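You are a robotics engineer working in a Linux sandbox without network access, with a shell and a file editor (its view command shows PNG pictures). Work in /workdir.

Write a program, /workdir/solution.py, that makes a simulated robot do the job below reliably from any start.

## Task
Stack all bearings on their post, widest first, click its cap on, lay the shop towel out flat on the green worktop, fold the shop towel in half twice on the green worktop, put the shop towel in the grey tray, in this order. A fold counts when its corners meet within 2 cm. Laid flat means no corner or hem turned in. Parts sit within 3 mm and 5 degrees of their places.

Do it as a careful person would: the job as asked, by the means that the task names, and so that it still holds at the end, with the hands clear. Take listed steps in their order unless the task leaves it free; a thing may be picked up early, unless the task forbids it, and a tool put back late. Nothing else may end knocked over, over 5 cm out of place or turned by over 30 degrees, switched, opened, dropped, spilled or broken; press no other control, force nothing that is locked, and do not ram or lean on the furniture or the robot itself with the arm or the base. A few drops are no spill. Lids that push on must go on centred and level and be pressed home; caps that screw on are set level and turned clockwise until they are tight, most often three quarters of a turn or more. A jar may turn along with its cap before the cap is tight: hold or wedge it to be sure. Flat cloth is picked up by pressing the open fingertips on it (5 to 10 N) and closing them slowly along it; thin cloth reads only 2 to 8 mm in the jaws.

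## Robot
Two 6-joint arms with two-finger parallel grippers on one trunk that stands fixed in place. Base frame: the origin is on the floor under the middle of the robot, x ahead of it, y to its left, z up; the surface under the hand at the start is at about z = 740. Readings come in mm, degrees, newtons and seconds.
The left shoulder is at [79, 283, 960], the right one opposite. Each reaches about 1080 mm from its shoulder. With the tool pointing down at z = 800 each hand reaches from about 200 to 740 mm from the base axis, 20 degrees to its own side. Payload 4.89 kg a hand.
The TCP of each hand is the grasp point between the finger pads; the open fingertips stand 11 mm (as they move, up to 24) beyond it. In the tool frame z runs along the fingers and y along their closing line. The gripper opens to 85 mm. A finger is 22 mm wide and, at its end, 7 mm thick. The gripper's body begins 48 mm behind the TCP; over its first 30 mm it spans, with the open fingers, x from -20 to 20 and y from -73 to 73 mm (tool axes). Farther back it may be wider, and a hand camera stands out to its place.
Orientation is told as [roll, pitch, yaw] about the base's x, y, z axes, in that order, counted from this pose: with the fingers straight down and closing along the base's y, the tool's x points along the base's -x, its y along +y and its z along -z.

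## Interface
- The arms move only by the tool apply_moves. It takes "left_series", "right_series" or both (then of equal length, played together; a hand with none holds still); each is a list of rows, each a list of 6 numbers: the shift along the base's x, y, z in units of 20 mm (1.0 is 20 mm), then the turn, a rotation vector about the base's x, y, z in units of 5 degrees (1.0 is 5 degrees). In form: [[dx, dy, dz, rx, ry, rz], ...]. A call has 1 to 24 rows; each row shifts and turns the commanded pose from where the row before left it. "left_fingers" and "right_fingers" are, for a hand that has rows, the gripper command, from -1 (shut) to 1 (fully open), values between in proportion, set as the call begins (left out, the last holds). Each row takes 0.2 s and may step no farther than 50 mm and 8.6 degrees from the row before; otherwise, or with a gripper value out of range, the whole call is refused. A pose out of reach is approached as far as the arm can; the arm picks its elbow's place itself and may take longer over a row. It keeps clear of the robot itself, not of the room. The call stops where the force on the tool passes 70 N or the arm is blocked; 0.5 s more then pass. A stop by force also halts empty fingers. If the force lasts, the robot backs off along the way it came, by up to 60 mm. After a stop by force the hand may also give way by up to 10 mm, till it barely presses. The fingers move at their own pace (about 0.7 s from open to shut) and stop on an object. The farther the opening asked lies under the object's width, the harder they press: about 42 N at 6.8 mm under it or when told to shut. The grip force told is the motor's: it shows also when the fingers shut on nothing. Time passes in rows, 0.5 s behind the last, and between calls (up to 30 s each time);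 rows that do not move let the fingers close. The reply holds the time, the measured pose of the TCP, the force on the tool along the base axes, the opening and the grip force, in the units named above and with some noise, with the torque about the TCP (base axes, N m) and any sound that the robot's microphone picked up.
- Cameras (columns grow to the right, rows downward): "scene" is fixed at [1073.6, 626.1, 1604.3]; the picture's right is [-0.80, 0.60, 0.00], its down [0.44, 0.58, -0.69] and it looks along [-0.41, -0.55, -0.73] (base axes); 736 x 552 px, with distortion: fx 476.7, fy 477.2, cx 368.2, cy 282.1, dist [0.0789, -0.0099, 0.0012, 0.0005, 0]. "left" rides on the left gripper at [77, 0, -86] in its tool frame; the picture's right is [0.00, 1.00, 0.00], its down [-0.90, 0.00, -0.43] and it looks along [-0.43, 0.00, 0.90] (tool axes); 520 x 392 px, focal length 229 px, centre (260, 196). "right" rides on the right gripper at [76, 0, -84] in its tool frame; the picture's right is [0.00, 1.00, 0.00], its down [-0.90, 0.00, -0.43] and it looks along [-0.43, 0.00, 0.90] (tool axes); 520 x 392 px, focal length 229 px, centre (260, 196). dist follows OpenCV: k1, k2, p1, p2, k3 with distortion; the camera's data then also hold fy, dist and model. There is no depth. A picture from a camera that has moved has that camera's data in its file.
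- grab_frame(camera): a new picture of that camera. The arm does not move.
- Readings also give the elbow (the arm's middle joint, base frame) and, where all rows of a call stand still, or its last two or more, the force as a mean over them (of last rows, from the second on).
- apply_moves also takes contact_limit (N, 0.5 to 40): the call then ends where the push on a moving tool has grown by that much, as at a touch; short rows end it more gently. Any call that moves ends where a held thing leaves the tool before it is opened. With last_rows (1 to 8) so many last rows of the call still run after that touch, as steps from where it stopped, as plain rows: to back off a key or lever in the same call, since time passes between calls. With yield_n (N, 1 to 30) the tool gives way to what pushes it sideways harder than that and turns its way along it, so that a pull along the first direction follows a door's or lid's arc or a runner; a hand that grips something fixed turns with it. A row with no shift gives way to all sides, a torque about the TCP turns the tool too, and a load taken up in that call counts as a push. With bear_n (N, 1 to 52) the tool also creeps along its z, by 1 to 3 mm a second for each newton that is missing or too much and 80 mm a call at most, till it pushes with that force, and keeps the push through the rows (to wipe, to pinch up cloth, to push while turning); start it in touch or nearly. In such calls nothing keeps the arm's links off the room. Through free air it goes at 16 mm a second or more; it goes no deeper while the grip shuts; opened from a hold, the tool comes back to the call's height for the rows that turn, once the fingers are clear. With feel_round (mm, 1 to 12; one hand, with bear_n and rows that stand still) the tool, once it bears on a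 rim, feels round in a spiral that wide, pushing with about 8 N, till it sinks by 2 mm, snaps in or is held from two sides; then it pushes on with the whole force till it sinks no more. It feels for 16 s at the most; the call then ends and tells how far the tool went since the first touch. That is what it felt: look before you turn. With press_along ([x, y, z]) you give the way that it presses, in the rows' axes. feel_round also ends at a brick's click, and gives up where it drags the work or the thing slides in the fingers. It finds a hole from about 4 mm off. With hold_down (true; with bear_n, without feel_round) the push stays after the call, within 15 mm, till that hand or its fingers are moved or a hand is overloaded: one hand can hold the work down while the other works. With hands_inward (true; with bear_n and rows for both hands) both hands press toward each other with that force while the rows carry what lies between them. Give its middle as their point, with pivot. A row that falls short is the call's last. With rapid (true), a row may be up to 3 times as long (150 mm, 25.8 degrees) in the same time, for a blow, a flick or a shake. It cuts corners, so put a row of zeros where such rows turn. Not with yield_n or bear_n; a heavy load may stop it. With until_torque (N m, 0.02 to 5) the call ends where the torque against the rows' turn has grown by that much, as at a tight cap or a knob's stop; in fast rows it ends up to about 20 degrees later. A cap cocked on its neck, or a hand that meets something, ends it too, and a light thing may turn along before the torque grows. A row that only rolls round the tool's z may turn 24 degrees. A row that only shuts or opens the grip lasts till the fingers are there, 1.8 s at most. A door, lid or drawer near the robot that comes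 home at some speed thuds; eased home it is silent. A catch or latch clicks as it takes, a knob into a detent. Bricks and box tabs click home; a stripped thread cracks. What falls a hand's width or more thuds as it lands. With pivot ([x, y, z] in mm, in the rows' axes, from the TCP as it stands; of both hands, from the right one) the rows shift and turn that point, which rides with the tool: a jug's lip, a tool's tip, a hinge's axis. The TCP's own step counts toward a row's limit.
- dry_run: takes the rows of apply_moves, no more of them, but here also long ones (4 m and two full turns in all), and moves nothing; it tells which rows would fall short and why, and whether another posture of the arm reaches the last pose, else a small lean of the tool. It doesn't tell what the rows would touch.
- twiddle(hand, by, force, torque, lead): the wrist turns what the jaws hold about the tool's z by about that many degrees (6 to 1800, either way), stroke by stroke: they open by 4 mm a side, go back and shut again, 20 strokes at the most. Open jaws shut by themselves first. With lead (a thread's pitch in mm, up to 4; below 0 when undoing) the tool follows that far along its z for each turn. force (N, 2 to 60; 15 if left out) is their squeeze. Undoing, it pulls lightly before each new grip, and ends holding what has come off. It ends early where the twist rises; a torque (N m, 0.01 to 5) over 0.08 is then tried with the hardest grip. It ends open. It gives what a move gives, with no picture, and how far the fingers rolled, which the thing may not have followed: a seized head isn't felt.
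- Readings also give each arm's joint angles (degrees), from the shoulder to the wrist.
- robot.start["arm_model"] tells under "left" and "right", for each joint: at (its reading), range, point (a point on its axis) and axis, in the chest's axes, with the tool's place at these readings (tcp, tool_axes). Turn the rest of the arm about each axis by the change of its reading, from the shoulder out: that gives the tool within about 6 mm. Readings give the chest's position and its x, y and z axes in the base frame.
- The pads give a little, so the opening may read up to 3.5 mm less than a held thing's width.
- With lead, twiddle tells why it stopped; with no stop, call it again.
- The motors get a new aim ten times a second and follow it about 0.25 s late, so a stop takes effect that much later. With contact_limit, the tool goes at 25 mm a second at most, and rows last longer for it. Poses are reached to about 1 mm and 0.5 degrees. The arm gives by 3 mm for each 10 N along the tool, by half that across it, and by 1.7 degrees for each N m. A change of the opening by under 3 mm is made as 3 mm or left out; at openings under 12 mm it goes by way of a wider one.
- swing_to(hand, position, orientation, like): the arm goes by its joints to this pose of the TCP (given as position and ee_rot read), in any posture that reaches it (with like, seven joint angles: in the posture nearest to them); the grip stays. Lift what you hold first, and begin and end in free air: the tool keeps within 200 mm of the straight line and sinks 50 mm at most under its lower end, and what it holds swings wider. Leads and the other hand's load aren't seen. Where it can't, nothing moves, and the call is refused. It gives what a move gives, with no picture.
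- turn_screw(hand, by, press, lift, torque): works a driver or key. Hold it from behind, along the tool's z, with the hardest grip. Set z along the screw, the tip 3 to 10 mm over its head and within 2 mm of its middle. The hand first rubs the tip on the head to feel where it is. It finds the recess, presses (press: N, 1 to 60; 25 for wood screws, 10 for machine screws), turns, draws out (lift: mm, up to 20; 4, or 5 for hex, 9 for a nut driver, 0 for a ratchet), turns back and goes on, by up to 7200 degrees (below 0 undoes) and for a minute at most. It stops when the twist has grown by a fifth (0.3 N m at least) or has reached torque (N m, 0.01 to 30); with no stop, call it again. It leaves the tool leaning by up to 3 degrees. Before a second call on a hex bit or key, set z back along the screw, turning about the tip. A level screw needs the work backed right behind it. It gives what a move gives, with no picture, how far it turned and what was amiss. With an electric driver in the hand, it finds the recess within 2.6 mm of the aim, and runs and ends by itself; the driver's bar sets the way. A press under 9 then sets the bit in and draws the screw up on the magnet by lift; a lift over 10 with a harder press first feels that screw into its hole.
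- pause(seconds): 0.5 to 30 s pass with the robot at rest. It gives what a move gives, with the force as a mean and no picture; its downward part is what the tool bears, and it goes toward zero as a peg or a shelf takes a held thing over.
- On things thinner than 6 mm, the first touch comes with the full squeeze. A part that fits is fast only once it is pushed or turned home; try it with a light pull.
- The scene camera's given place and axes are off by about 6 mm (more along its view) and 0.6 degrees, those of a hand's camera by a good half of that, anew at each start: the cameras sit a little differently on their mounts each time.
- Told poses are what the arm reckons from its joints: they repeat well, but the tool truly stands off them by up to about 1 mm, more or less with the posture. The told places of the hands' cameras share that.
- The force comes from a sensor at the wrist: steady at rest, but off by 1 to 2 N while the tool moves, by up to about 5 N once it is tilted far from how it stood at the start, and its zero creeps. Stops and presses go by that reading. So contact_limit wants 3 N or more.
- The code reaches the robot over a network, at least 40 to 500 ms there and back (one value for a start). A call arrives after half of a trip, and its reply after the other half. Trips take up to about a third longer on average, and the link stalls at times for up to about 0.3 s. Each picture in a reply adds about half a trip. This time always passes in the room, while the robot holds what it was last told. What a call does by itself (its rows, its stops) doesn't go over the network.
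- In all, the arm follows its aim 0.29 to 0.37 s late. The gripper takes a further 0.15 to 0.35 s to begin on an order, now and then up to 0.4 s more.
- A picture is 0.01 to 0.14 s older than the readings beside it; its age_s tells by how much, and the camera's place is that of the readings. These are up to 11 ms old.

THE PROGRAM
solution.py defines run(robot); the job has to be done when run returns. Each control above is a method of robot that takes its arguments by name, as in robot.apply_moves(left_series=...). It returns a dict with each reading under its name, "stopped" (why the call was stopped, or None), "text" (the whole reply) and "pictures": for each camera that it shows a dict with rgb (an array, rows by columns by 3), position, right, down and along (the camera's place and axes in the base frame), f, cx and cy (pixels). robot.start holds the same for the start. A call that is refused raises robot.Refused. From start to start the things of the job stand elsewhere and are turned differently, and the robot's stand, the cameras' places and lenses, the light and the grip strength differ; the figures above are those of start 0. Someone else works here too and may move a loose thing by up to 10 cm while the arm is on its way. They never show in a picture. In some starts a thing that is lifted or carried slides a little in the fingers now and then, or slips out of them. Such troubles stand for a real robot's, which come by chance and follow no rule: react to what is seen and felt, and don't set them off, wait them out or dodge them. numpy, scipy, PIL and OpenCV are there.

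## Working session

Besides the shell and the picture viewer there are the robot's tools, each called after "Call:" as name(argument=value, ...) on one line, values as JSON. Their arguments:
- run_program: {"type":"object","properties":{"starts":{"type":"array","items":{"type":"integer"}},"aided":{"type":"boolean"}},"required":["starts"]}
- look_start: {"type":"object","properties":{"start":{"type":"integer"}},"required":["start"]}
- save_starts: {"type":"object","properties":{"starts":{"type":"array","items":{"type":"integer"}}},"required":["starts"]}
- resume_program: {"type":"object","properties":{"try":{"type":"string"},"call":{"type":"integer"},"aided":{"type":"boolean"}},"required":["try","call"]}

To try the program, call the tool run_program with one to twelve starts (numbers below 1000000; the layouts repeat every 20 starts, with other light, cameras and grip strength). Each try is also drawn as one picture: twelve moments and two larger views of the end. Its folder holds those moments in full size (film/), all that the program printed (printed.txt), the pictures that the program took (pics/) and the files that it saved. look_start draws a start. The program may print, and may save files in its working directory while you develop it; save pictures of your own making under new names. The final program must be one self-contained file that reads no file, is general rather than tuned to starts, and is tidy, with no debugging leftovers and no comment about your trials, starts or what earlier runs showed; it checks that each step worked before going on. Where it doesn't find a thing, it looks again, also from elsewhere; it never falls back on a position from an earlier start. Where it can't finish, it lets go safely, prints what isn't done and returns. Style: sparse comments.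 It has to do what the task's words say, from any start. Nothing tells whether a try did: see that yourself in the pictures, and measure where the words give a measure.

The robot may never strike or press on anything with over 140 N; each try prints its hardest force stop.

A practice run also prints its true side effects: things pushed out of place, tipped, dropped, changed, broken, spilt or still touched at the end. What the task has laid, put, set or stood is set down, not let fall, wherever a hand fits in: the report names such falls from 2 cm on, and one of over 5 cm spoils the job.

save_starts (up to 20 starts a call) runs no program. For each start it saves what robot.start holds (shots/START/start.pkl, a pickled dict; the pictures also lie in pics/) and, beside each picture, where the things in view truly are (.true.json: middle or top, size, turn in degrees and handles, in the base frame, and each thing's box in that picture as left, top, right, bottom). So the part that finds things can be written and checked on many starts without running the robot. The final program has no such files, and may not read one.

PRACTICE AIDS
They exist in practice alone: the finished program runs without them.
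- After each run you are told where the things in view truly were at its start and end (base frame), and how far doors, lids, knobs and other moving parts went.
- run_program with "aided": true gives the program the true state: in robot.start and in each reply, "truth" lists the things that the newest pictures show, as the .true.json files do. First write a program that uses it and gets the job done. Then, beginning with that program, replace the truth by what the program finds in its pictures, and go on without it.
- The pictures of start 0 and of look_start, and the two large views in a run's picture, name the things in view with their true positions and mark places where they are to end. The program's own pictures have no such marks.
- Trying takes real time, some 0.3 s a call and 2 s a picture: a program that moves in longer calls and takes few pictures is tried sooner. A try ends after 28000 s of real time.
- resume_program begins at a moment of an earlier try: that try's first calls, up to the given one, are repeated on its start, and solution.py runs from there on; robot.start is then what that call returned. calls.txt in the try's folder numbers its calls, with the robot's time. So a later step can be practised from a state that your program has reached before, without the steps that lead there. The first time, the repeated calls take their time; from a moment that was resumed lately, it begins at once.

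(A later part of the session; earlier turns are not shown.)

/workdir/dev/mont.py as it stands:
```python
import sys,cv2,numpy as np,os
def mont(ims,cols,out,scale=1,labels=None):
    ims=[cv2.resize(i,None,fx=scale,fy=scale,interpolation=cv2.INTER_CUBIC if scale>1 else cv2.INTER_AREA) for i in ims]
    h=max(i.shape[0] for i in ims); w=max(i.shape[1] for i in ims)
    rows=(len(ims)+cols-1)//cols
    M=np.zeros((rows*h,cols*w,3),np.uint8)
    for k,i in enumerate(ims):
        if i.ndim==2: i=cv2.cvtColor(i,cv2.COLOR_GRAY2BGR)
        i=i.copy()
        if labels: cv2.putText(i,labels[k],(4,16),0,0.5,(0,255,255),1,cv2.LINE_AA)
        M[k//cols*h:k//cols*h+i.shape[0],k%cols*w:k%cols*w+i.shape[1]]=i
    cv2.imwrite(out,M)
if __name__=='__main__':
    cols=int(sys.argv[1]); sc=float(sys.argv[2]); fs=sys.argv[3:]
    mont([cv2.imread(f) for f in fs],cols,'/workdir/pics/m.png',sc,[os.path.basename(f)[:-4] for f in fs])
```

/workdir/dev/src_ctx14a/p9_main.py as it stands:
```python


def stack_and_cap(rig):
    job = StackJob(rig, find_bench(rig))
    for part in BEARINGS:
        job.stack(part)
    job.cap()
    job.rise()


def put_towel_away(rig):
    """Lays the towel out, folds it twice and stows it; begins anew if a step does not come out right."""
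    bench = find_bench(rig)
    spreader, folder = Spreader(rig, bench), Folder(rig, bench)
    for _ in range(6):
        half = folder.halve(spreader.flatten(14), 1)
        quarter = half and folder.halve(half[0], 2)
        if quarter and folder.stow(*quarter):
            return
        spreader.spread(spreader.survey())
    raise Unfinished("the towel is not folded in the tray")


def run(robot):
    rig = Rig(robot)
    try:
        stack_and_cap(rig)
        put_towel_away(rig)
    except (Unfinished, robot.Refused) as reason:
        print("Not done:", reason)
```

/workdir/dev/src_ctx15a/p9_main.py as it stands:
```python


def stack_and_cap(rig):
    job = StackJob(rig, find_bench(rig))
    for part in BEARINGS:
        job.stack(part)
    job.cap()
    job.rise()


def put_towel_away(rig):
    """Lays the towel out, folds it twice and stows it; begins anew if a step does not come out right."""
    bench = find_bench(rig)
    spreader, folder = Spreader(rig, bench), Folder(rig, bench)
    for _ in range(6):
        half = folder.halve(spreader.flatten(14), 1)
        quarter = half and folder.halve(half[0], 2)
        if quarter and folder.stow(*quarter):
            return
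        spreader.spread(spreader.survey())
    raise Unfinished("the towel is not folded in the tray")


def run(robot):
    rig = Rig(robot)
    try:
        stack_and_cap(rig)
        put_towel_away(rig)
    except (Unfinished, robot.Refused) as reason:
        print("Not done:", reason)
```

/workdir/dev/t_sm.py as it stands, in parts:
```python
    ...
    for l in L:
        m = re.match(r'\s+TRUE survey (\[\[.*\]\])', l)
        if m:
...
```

```bash
cd /workdir; for s in 89 92 ; do echo == $s; grep -E "^(FLAT|UNFIN|survey|spread|slide|iron|   flat|   TRUE survey)" runs/040_start$s/log.txt | awk '/^FLAT/{print;exit}{print}' | sed 's/array//g; s/   TRUE survey/     /; s/  */ /g' | cut -c1-150; done
```

```text
== 89
 [[536, -137, 741], [503, -233, 741], [659, -168, 757], [611, 42, 741]] 0.29 799.0
survey 0 14.0 0.28 0.73 [125. 262. 197. 217.] [ 0. 19.2 23.8 11.2] [ 593. -125.8] 42.66 33.42
spread [(([613., 27.]), 1, 0.81), (([ 678., -169.]), None, 0.1)] [-19. -19.] False
 [[434, -11, 742], [462, -271, 750], [804, -312, 763], [810, 17, 741]] 0.81 770.0
survey 1 51.0 0.8 0.89 [324. 397. 371. 363.] [ 3.9 3.2 16.1 18. ] [ 644.3 -167. ] 4.27 48.02
spread [(([448., -21.]), 0, 1.0), (([ 482., -314.]), 1, 0.65)] [ 86. -95.] True
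 [[832, 19, 741], [802, -299, 741], [446, -360, 752], [448, 21, 759]] 0.92 769.0
survey 2 92.1 0.91 0.92 [399. 394. 343. 373.] [ 4.6 12.4 3.5 8.8] [ 631.6 -165.7] -0.92 14.57
spread [(([819., 10.]), 0, 1.0), (([ 737., -309.]), None, 0.02)] [14. 14.] False
 [[816, 29, 741], [858, -332, 747], [540, -344, 749], [454, -63, 759]] 0.87 779.0
survey 3 128.0 0.87 0.92 [347. 393. 359. 356.] [ 2.8 13.7 8.8 15.1] [ 673.9 -193.2] 13.52 -15.23
slide [ 673.9 -193.2] [ 625. -149.4] [ 625. -149.4] -13.52 64.66
 [[791, 51, 741], [797, -331, 752], [455, -255, 744], [440, 28, 759]] 0.85 777.0
survey 4 145.2 0.86 0.9 [252. 369. 397. 403.] [ 2.2 10.8 8.3 8.9] [ 620. -139.4] 0.0 -13.3
spread [(([781., 43.]), 0, 0.89), (([451., 26.]), 1, 0.54)] [163. 20.] True
 [[818, 83, 755], [442, 66, 741], [456, -280, 772], [821, -286, 750]] 0.95 791.0
survey 5 184.4 0.96 0.93 [377. 391. 397. 382.] [ 1.6 4.3 6.4 18.3] [ 631.8 -104.9] 0.95 -37.74
iron (([828. , 92.7]), 6) (([ 831.1, -304.1]), 18)
iron (([ 449.4, -308.2]), 2) (([438. , 68.2]), 4)
 [[826, 62, 746], [443, 38, 741], [437, -310, 741], [816, -328, 741]] 0.94 763.0
survey 6 232.5 0.92 0.94 [359. 392. 400. 372.] [ 0. 6.8 4.9 11.6] [ 634.5 -131.9] 0.0 -4.57
 flat? False False 22.0
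spread [(([814., 50.]), 0, 0.86), (([458., 29.]), 1, 0.81)] [182. -2.] True
 [[827, 67, 741], [804, -297, 760], [456, -304, 774], [441, 61, 753]] 0.97 774.0
survey 7 273.8 0.97 0.88 [367. 391. 391. 394.] [10.2 0. 0.8 22.4] [ 635. -111.] 0.0 -33.59
slide [ 635. -111.] [ 635. -118.5] [ 635. -118.5] -0.0 280.82
 [[827, 64, 741], [802, -298, 760], [457, -303, 773], [445, 58, 753]] 0.96 773.0
survey 8 291.0 0.96 0.97 [388. 394. 391. 392.] [ 4.6 6.5 5.1 22.4] [ 635.3 -127.7] -0.25 -11.77
iron (([833., 68.]), 5) (([ 831.9, -322.8]), 22)
iron (([ 440. , -320.6]), 5)
 [[828, 64, 741], [826, -320, 754], [457, -303, 773], [445, 58, 753]] 0.96 773.0
survey 9 323.5 0.96 0.96 [392. 394. 390. 393.] [7.3 6.6 4.4 2.9] [ 635.9 -128.3] 0.33 -16.02
 flat? False False 38.0
spread [(([816., 50.]), 0, 0.87), (([ 817., -309.]), 1, 0.92)] [-0. -0.] False
 [[820, 71, 741], [815, -308, 764], [450, -305, 771], [438, 64, 751]] 0.98 771.0
survey 10 364.8 0.97 0.97 [396. 395. 397. 395.] [ 7.5 6.5 7.9 11.3] [ 632.6 -121.1] 1.06 -10.04
iron (([828. , 77.5]), 8) (([ 833.7, -319.5]), 11)
iron (([ 438.4, -322.6]), 8)
 [[844, 46, 741], [850, -337, 755], [484, -294, 775], [457, 37, 753]] 0.97 779.0
survey 11 396.2 0.96 0.96 [367. 394. 393. 397.] [2.1 7.1 5.3 4.2] [ 656.6 -147.3] 1.62 -16.36
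 flat? False False 28.0
spread [(([831., 37.]), 0, 0.85), (([472., 29.]), 1, 0.8)] [180. -1.] True
 [[822, 60, 757], [436, 50, 741], [464, -312, 749], [830, -310, 741]] 0.97 777.0
survey 12 440.1 0.97 0.95 [386. 397. 394. 385.] [ 4.8 7.6 3.1 18.7] [ 638.1 -128.1] 1.73 -16.86
slide [ 638.1 -128.1] [ 638.1 -118.5] [ 638.1 -118.5] -0.0 161.47
 [[822, 68, 756], [435, 50, 741], [470, -310, 744], [829, -305, 743]] 0.97 776.0
survey 13 454.9 0.96 0.96 [388. 399. 394. 380.] [ 8.1 7.8 2.3 17.7] [ 638.9 -124.9] 2.52 -16.61
iron (([829.4, 76.8]), 2) (([ 841.4, -316.7]), 18)
iron (([ 461.5, -328.7]), 8)
 [[838, 54, 748], [449, 39, 741], [477, -310, 769], [858, -329, 741]] 0.97 783.0
survey 14 488.8 0.96 0.96 [375. 394. 393. 392.] [6. 8.2 2.2 9.1] [ 654. -142.] 2.28 -18.69
 flat? False False 35.0
spread [(([826., 45.]), 0, 0.94), (([465., 29.]), 1, 0.77)] [180. -2.] True
 [[825, 71, 744], [810, -298, 762], [458, -304, 773], [439, 66, 747]] 0.97 773.0
survey 15 529.6 0.98 0.9 [380. 391. 397. 395.] [11. 0.6 2.9 19.4] [ 633.6 -107.3] 1.25 -33.58
slide [ 633.6 -107.3] [ 633.6 -118.5] [ 633.6 -118.5] -0.0 284.29
 [[822, 64, 743], [808, -302, 761], [459, -301, 771], [443, 59, 748]] 0.96 771.0
survey 16 546.9 0.97 0.89 [361. 382. 395. 392.] [ 6.9 0. 2.6 19.7] [ 634.4 -109.1] 0.76 -33.59
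iron (([821.8, 70.2]), 3) (([ 834.1, -324.4]), 20)
iron (([ 442.1, -321.3]), 7) (([441.3, 39.5]), 0)
 [[824, 65, 741], [828, -321, 754], [460, -301, 771], [441, 58, 746]] 0.97 771.0
survey 17 599.2 0.97 0.97 [386. 390. 393. 394.] [9.4 6.4 3.3 3.6] [ 636.1 -129.1] 1.03 -15.71
 flat? False False 37.0
spread [(([811., 52.]), 0, 0.91), (([ 820., -308.]), 1, 0.9)] [-1. -1.] False
 [[823, 74, 746], [811, -304, 758], [431, -313, 752], [440, 74, 745]] 0.98 767.0
survey 18 637.2 0.99 0.93 [399. 387. 396. 396.] [ 3.7 2.7 4.7 11.3] [ 627. -102.5] 0.0 -33.59
slide [ 627. -102.5] [ 627. -118.5] [ 627. -118.5] -0.0 245.94
 [[819, 65, 745], [809, -311, 758], [435, -318, 753], [444, 69, 748]] 0.96 758.0
survey 19 653.5 0.96 0.9 [384. 380. 395. 392.] [ 1.2 1.2 4.9 11.8] [ 627. -106.] 0.0 -33.59
iron (([819.9, 72.6]), 5) (([ 824.4, -322.5]), 12)
iron (([ 431.9, -319.4]), 1) (([440. , 64.2]), 1)
 [[843, 41, 742], [836, -341, 754], [478, -311, 761], [457, 48, 746]] 0.97 761.0
survey 20 705.0 0.95 0.96 [361. 394. 398. 390.] [5.4 7.4 7.5 6.4] [ 647.5 -147. ] 0.0 -6.34
 flat? False True 32.0
spread [(([827., 31.]), 0, 0.78), (([471., 36.]), 1, 0.79)] [181. 0.] True
 [[827, 67, 747], [440, 63, 741], [448, -295, 741], [820, -305, 748]] 0.97 761.0
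survey 21 745.2 0.97 0.95 [384. 395. 396. 388.] [ 3.2 10.4 2. 21.9] [ 636. -121.5] 0.0 -7.08
== 92
 [[463, -139, 741], [420, -234, 742], [568, -192, 741], [549, 1, 742]] 0.24 810.0
survey 0 19.4 0.24 0.8 [165. 219. 192. 203.] [ 2.3 24. 17.2 18.5] [ 499.9 -134.7] 24.62 43.88
spread [(([544., -23.]), None, 0.18), (([ 436., -219.]), None, 0.12)] [154. 29.] True
 [[653, -110, 744], [817, -318, 755], [573, -110, 742], [808, 104, 751]] 0.44 781.0
survey 1 69.3 0.44 0.53 [ 352. 341. 3209. 3003.] [ 8.3 20.9 inf 2887.6] [804.6 -80.4] -41.35 92.37
spread [(([ 590., -103.]), 0, 1.0), (([ 826., -306.]), None, 0.19)] [ 14. -152.] True
 [[621, -192, 768], [835, -262, 754], [788, 91, 771], [466, -41, 750]] 0.58 782.0
survey 2 113.7 0.58 0.69 [344. 377. 368. 364.] [ inf 14.7 8. inf] [ 677.3 -129.1] 17.58 77.06
spread [(([784., 81.]), 0, 0.6), (([ 736., -220.]), None, -0.02)] [9. 9.] False
 [[695, -270, 753], [707, -195, 741], [840, 108, 741], [539, -100, 750]] 0.53 786.0
survey 3 157.3 0.53 0.7 [271. 432. 330. 363.] [ 9.9 16. 58.4 inf] [ 765.4 -120.2] 33.69 115.12
spread [(([832., 86.]), 0, 0.6), (([562., -99.]), None, 0.09)] [158. 9.] True
 [[472, -273, 784], [455, 62, 741], [831, 108, 747], [811, -249, 755]] 0.96 784.0
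survey 4 207.2 0.95 0.96 [375. 389. 390. 385.] [ 6.1 11.9 0.8 29.9] [645.8 -98.2] 3.09 -12.23
slide [645.8 -98.2] [645.8 -79.8] [645.8 -79.8] -3.09 81.74
 [[462, -282, 743], [464, 81, 741], [836, 120, 746], [807, -236, 756]] 0.97 757.0
survey 5 224.9 0.95 0.95 [401. 385. 391. 382.] [ 0. 23.2 2. 31.2] [646.4 -78. ] 1.32 -5.34
iron (([837.6, 119.6]), 2) (([ 843.3, -271.2]), 31)
iron (([452.8, 117.8]), 23)
 [[490, -276, 778], [471, 72, 741], [843, 112, 746], [841, -260, 764]] 0.97 778.0
survey 6 282.9 0.96 0.96 [388. 389. 394. 390.] [11.4 13.1 0. 25.7] [659.1 -94.5] 3.66 -11.82
 flat? False False 45.0
spread [(([829., 99.]), 0, 1.0), (([473., 64.]), 1, 0.32)] [182. -3.] True
 [[467, -293, 746], [813, -244, 751], [825, 116, 741], [445, 72, 741]] 0.97 762.0
survey 7 328.1 0.95 0.96 [369. 393. 396. 385.] [ 0. 25.8 3.3 23.2] [637.7 -92. ] 3.69 0.75
iron (([820.5, 118.6]), 3) (([ 841.8, -276.7]), 23)
iron (([ 457.2, -277.1]), 0) (([428.3, 90.6]), 26)
 [[534, -324, 741], [793, -314, 760], [858, 37, 741], [471, 45, 749]] 0.82 773.0
survey 8 384.6 0.8 0.82 [374. 393. 375. 349.] [ inf 7.5 3.1 10.8] [ 658.2 -129.2] -1.35 0.35
 flat? False False False
spread [(([840., 27.]), 0, 1.0), (([483., 35.]), 1, 0.97)] [205. -11.] True
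 [[435, -273, 745], [451, 101, 741], [825, 110, 752], [814, -258, 756]] 1.0 756.0
survey 9 429.6 0.97 0.96 [403. 393. 392. 394.] [ 3. 19.3 3.6 18.1] [630. -74.3] 0.0 -3.36
iron (([827.4, 117.4]), 4) (([ 827. , -274.9]), 18)
iron (([435., 128.]), 19)
 [[435, -273, 745], [451, 101, 741], [829, 114, 747], [827, -272, 746]] 1.0 749.0
survey 10 470.1 0.98 0.97 [406. 393. 393. 396.] [ 2.8 20.8 1.6 3.7] [630. -73.8] 0.0 -4.35
 flat? False True 45.0
spread [(([ 448., -260.]), 0, 0.92), (([ 813., -260.]), 1, 0.89)] [ -1. -181.] True
 [[824, 112, 741], [457, 89, 759], [431, -277, 741], [815, -268, 753]] 0.99 766.0
survey 11 515.5 0.98 0.97 [397. 393. 396. 397.] [ 4.9 20.4 6. 9. ] [623.7 -78.7] -0.17 -0.91
iron (([822.6, 116.2]), 6) (([ 822.1, -280.2]), 9)
iron (([429.3, 118.9]), 20)
 [[824, 111, 741], [457, 89, 759], [431, -277, 741], [822, -274, 750]] 0.99 766.0
survey 12 554.2 0.98 0.97 [397. 394. 395. 397.] [ 4.8 20.5 6.8 3.4] [623.5 -77.8] 0.0 -0.71
 flat? False True 45.0
spread [(([ 442., -262.]), 0, 0.86), (([ 807., -263.]), 1, 0.9)] [ -0. -179.] True
 [[433, -274, 741], [454, 100, 741], [824, 108, 752], [814, -265, 753]] 1.0 761.0
survey 13 601.6 0.98 0.97 [395. 394. 394. 403.] [ 7.1 18.5 4.4 16.9] [628.9 -77.4] -0.57 0.57
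iron (([826.4, 116.6]), 4) (([ 829.2, -277.6]), 17)
iron (([432.9, 121.1]), 18)
 [[433, -274, 741], [454, 100, 741], [827, 112, 746], [822, -275, 746]] 1.0 761.0
survey 14 638.6 0.98 0.98 [396. 394. 394. 399.] [ 5.3 18.8 3.4 5. ] [628.6 -77.4] -0.58 0.53
 flat? False True 44.0
spread [(([ 446., -259.]), 0, 0.85), (([ 810., -261.]), 1, 0.86)] [ 1. -180.] True
 [[826, 108, 758], [462, 100, 754], [442, -272, 742], [816, -269, 753]] 0.99 758.0
survey 15 689.6 0.97 0.95 [403. 396. 392. 379.] [ 0. 20.7 1.4 9. ] [627.3 -79.9] -1.09 -3.41
iron (([830.9, 110.8]), 1) (([ 823.6, -281.6]), 9)
iron (([ 445.1, -275.3]), 0) (([435.1, 128.1]), 21)
 [[829, 115, 745], [462, 100, 754], [432, -275, 741], [823, -275, 750]] 1.0 754.0
survey 16 748.6 0.97 0.96 [404. 396. 393. 397.] [ 4.7 20.6 2. 3.9] [628. -78.1] -0.96 -2.42
```

```bash
cd /workdir; python dev/mont.py 7 0.4 runs/040_start89/cloth_*.jpg
```

```text
(no output)
```

View /workdir/pics/m.png

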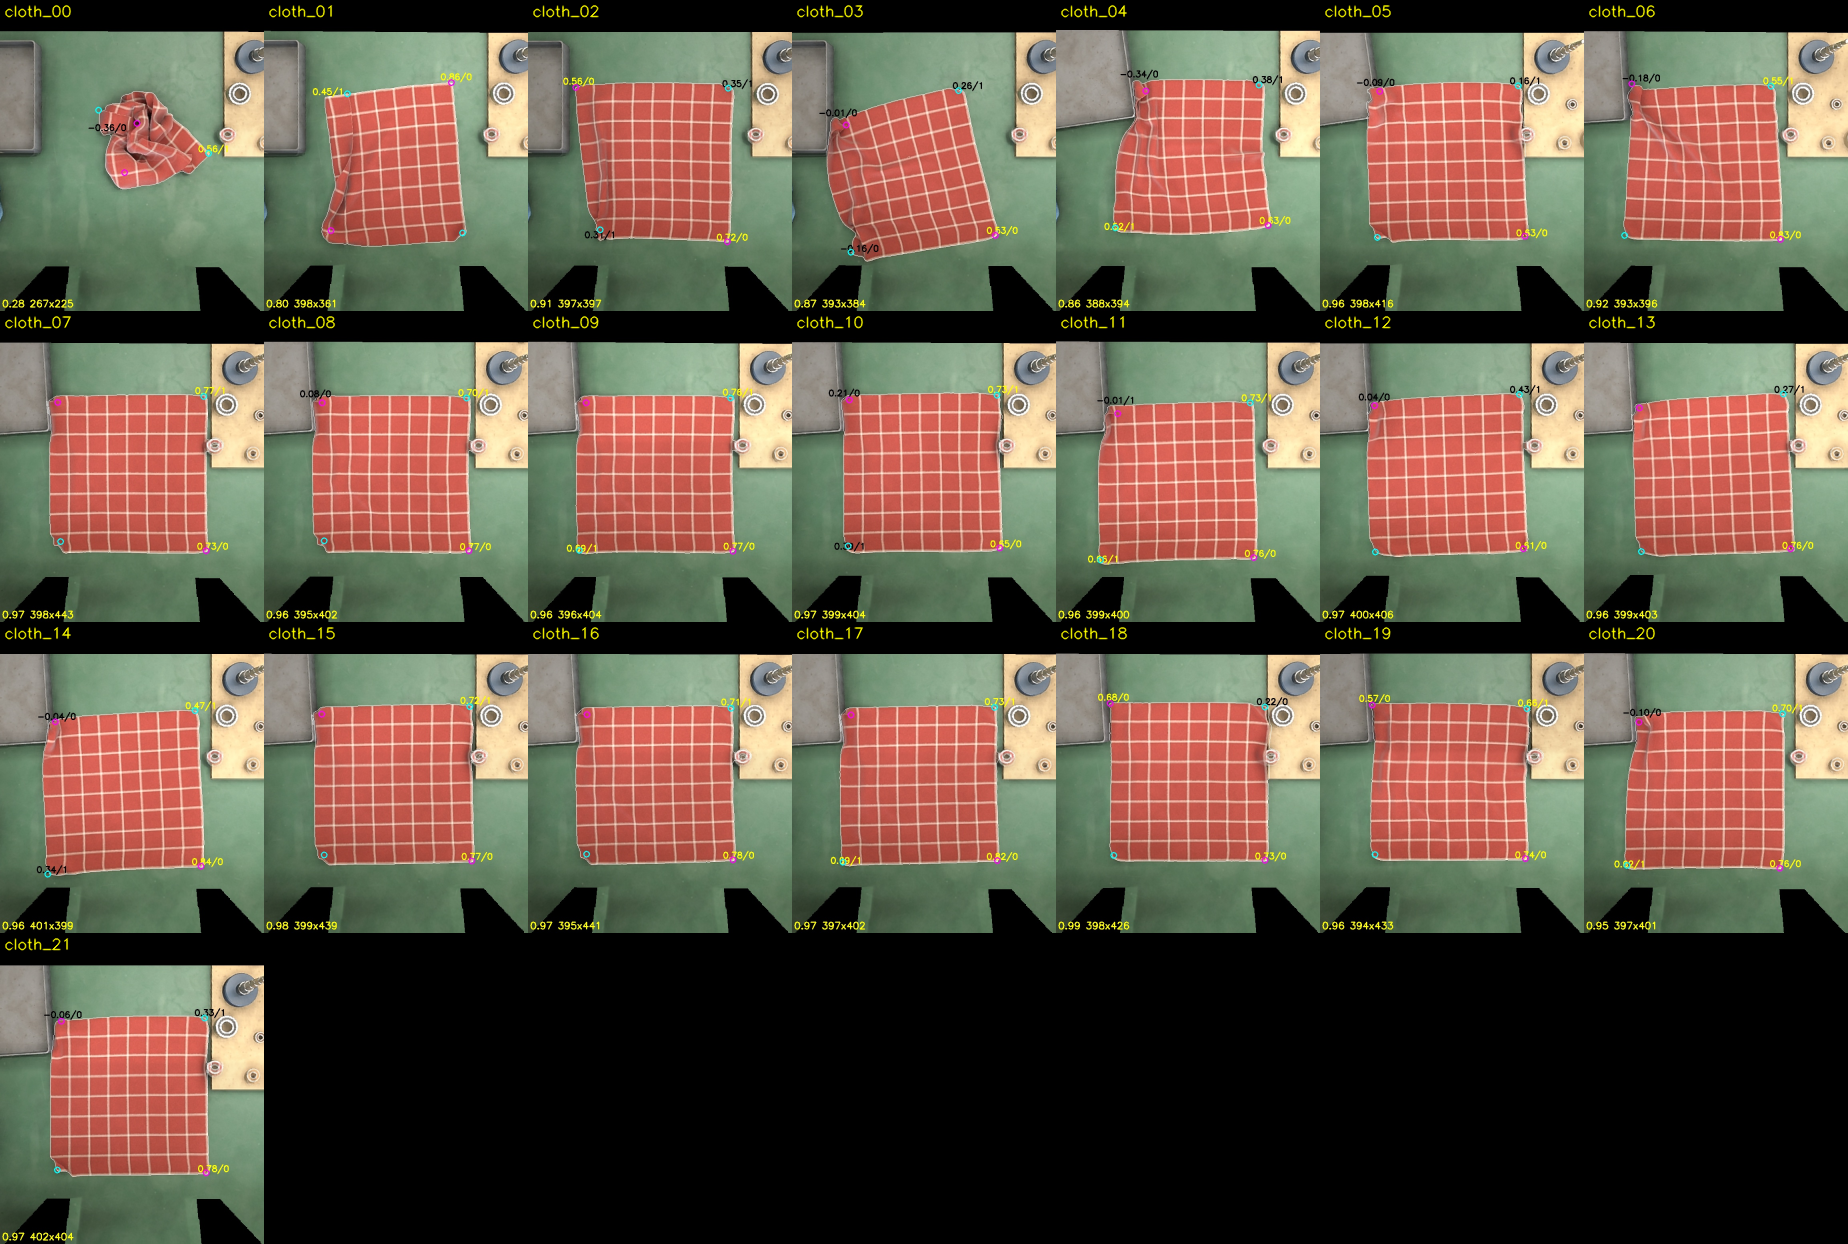

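```bash
cd /workdir; wc -l src/*.py; cat dev/build.sh; cat dev/m63.py
```

```text
   112 src/p0_head.py
   131 src/p1_rig.py
   204 src/p2_view.py
   312 src/p3_parts.py
   389 src/p4_stack.py
   213 src/p5_cloth.py
   231 src/p6_towel.py
   201 src/p7_flat.py
   243 src/p8_fold.py
    30 src/p9_main.py
  2066 total
#!/bin/bash
# usage: build.sh main.py  (debug build)
cd /workdir; cat dev/dbg.py src/p[0-8]*.py ${1:-src/p9_main.py} > solution.py; python3 -c "import ast;ast.parse(open('solution.py').read())"; date
BUDGET = 720
class Budget(Exception): pass
def run(robot):
    import traceback
    dbg(time.time()); dbg_truth(robot.start)
    rig = Rig(robot)
    survey = ClothHands.survey
    def timed(self, *a, **k):
        cloth = survey(self, *a, **k)
        if rig.state['clock'] > BUDGET: dbg_gaps('last'); raise Budget()
        return cloth
    ClothHands.survey = timed
    try:
        bench = find_bench(rig)
        spreader, folder = Spreader(rig, bench), Folder(rig, bench)
        while True:
            cloth = spreader.flatten(14); dbg('FLAT', rig.state['clock'], time.time())
            r = folder.fold_twice(cloth); dbg('QUARTER', bool(r), rig.state['clock'])
            r = r and folder.stow(r); dbg('STOWED', r, rig.state['clock'])
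    except Budget:
        pass
    except Exception as e:
        dbg('UNFINISHED', traceback.format_exc())
    dbg('END', rig.state['clock'], time.time())
```

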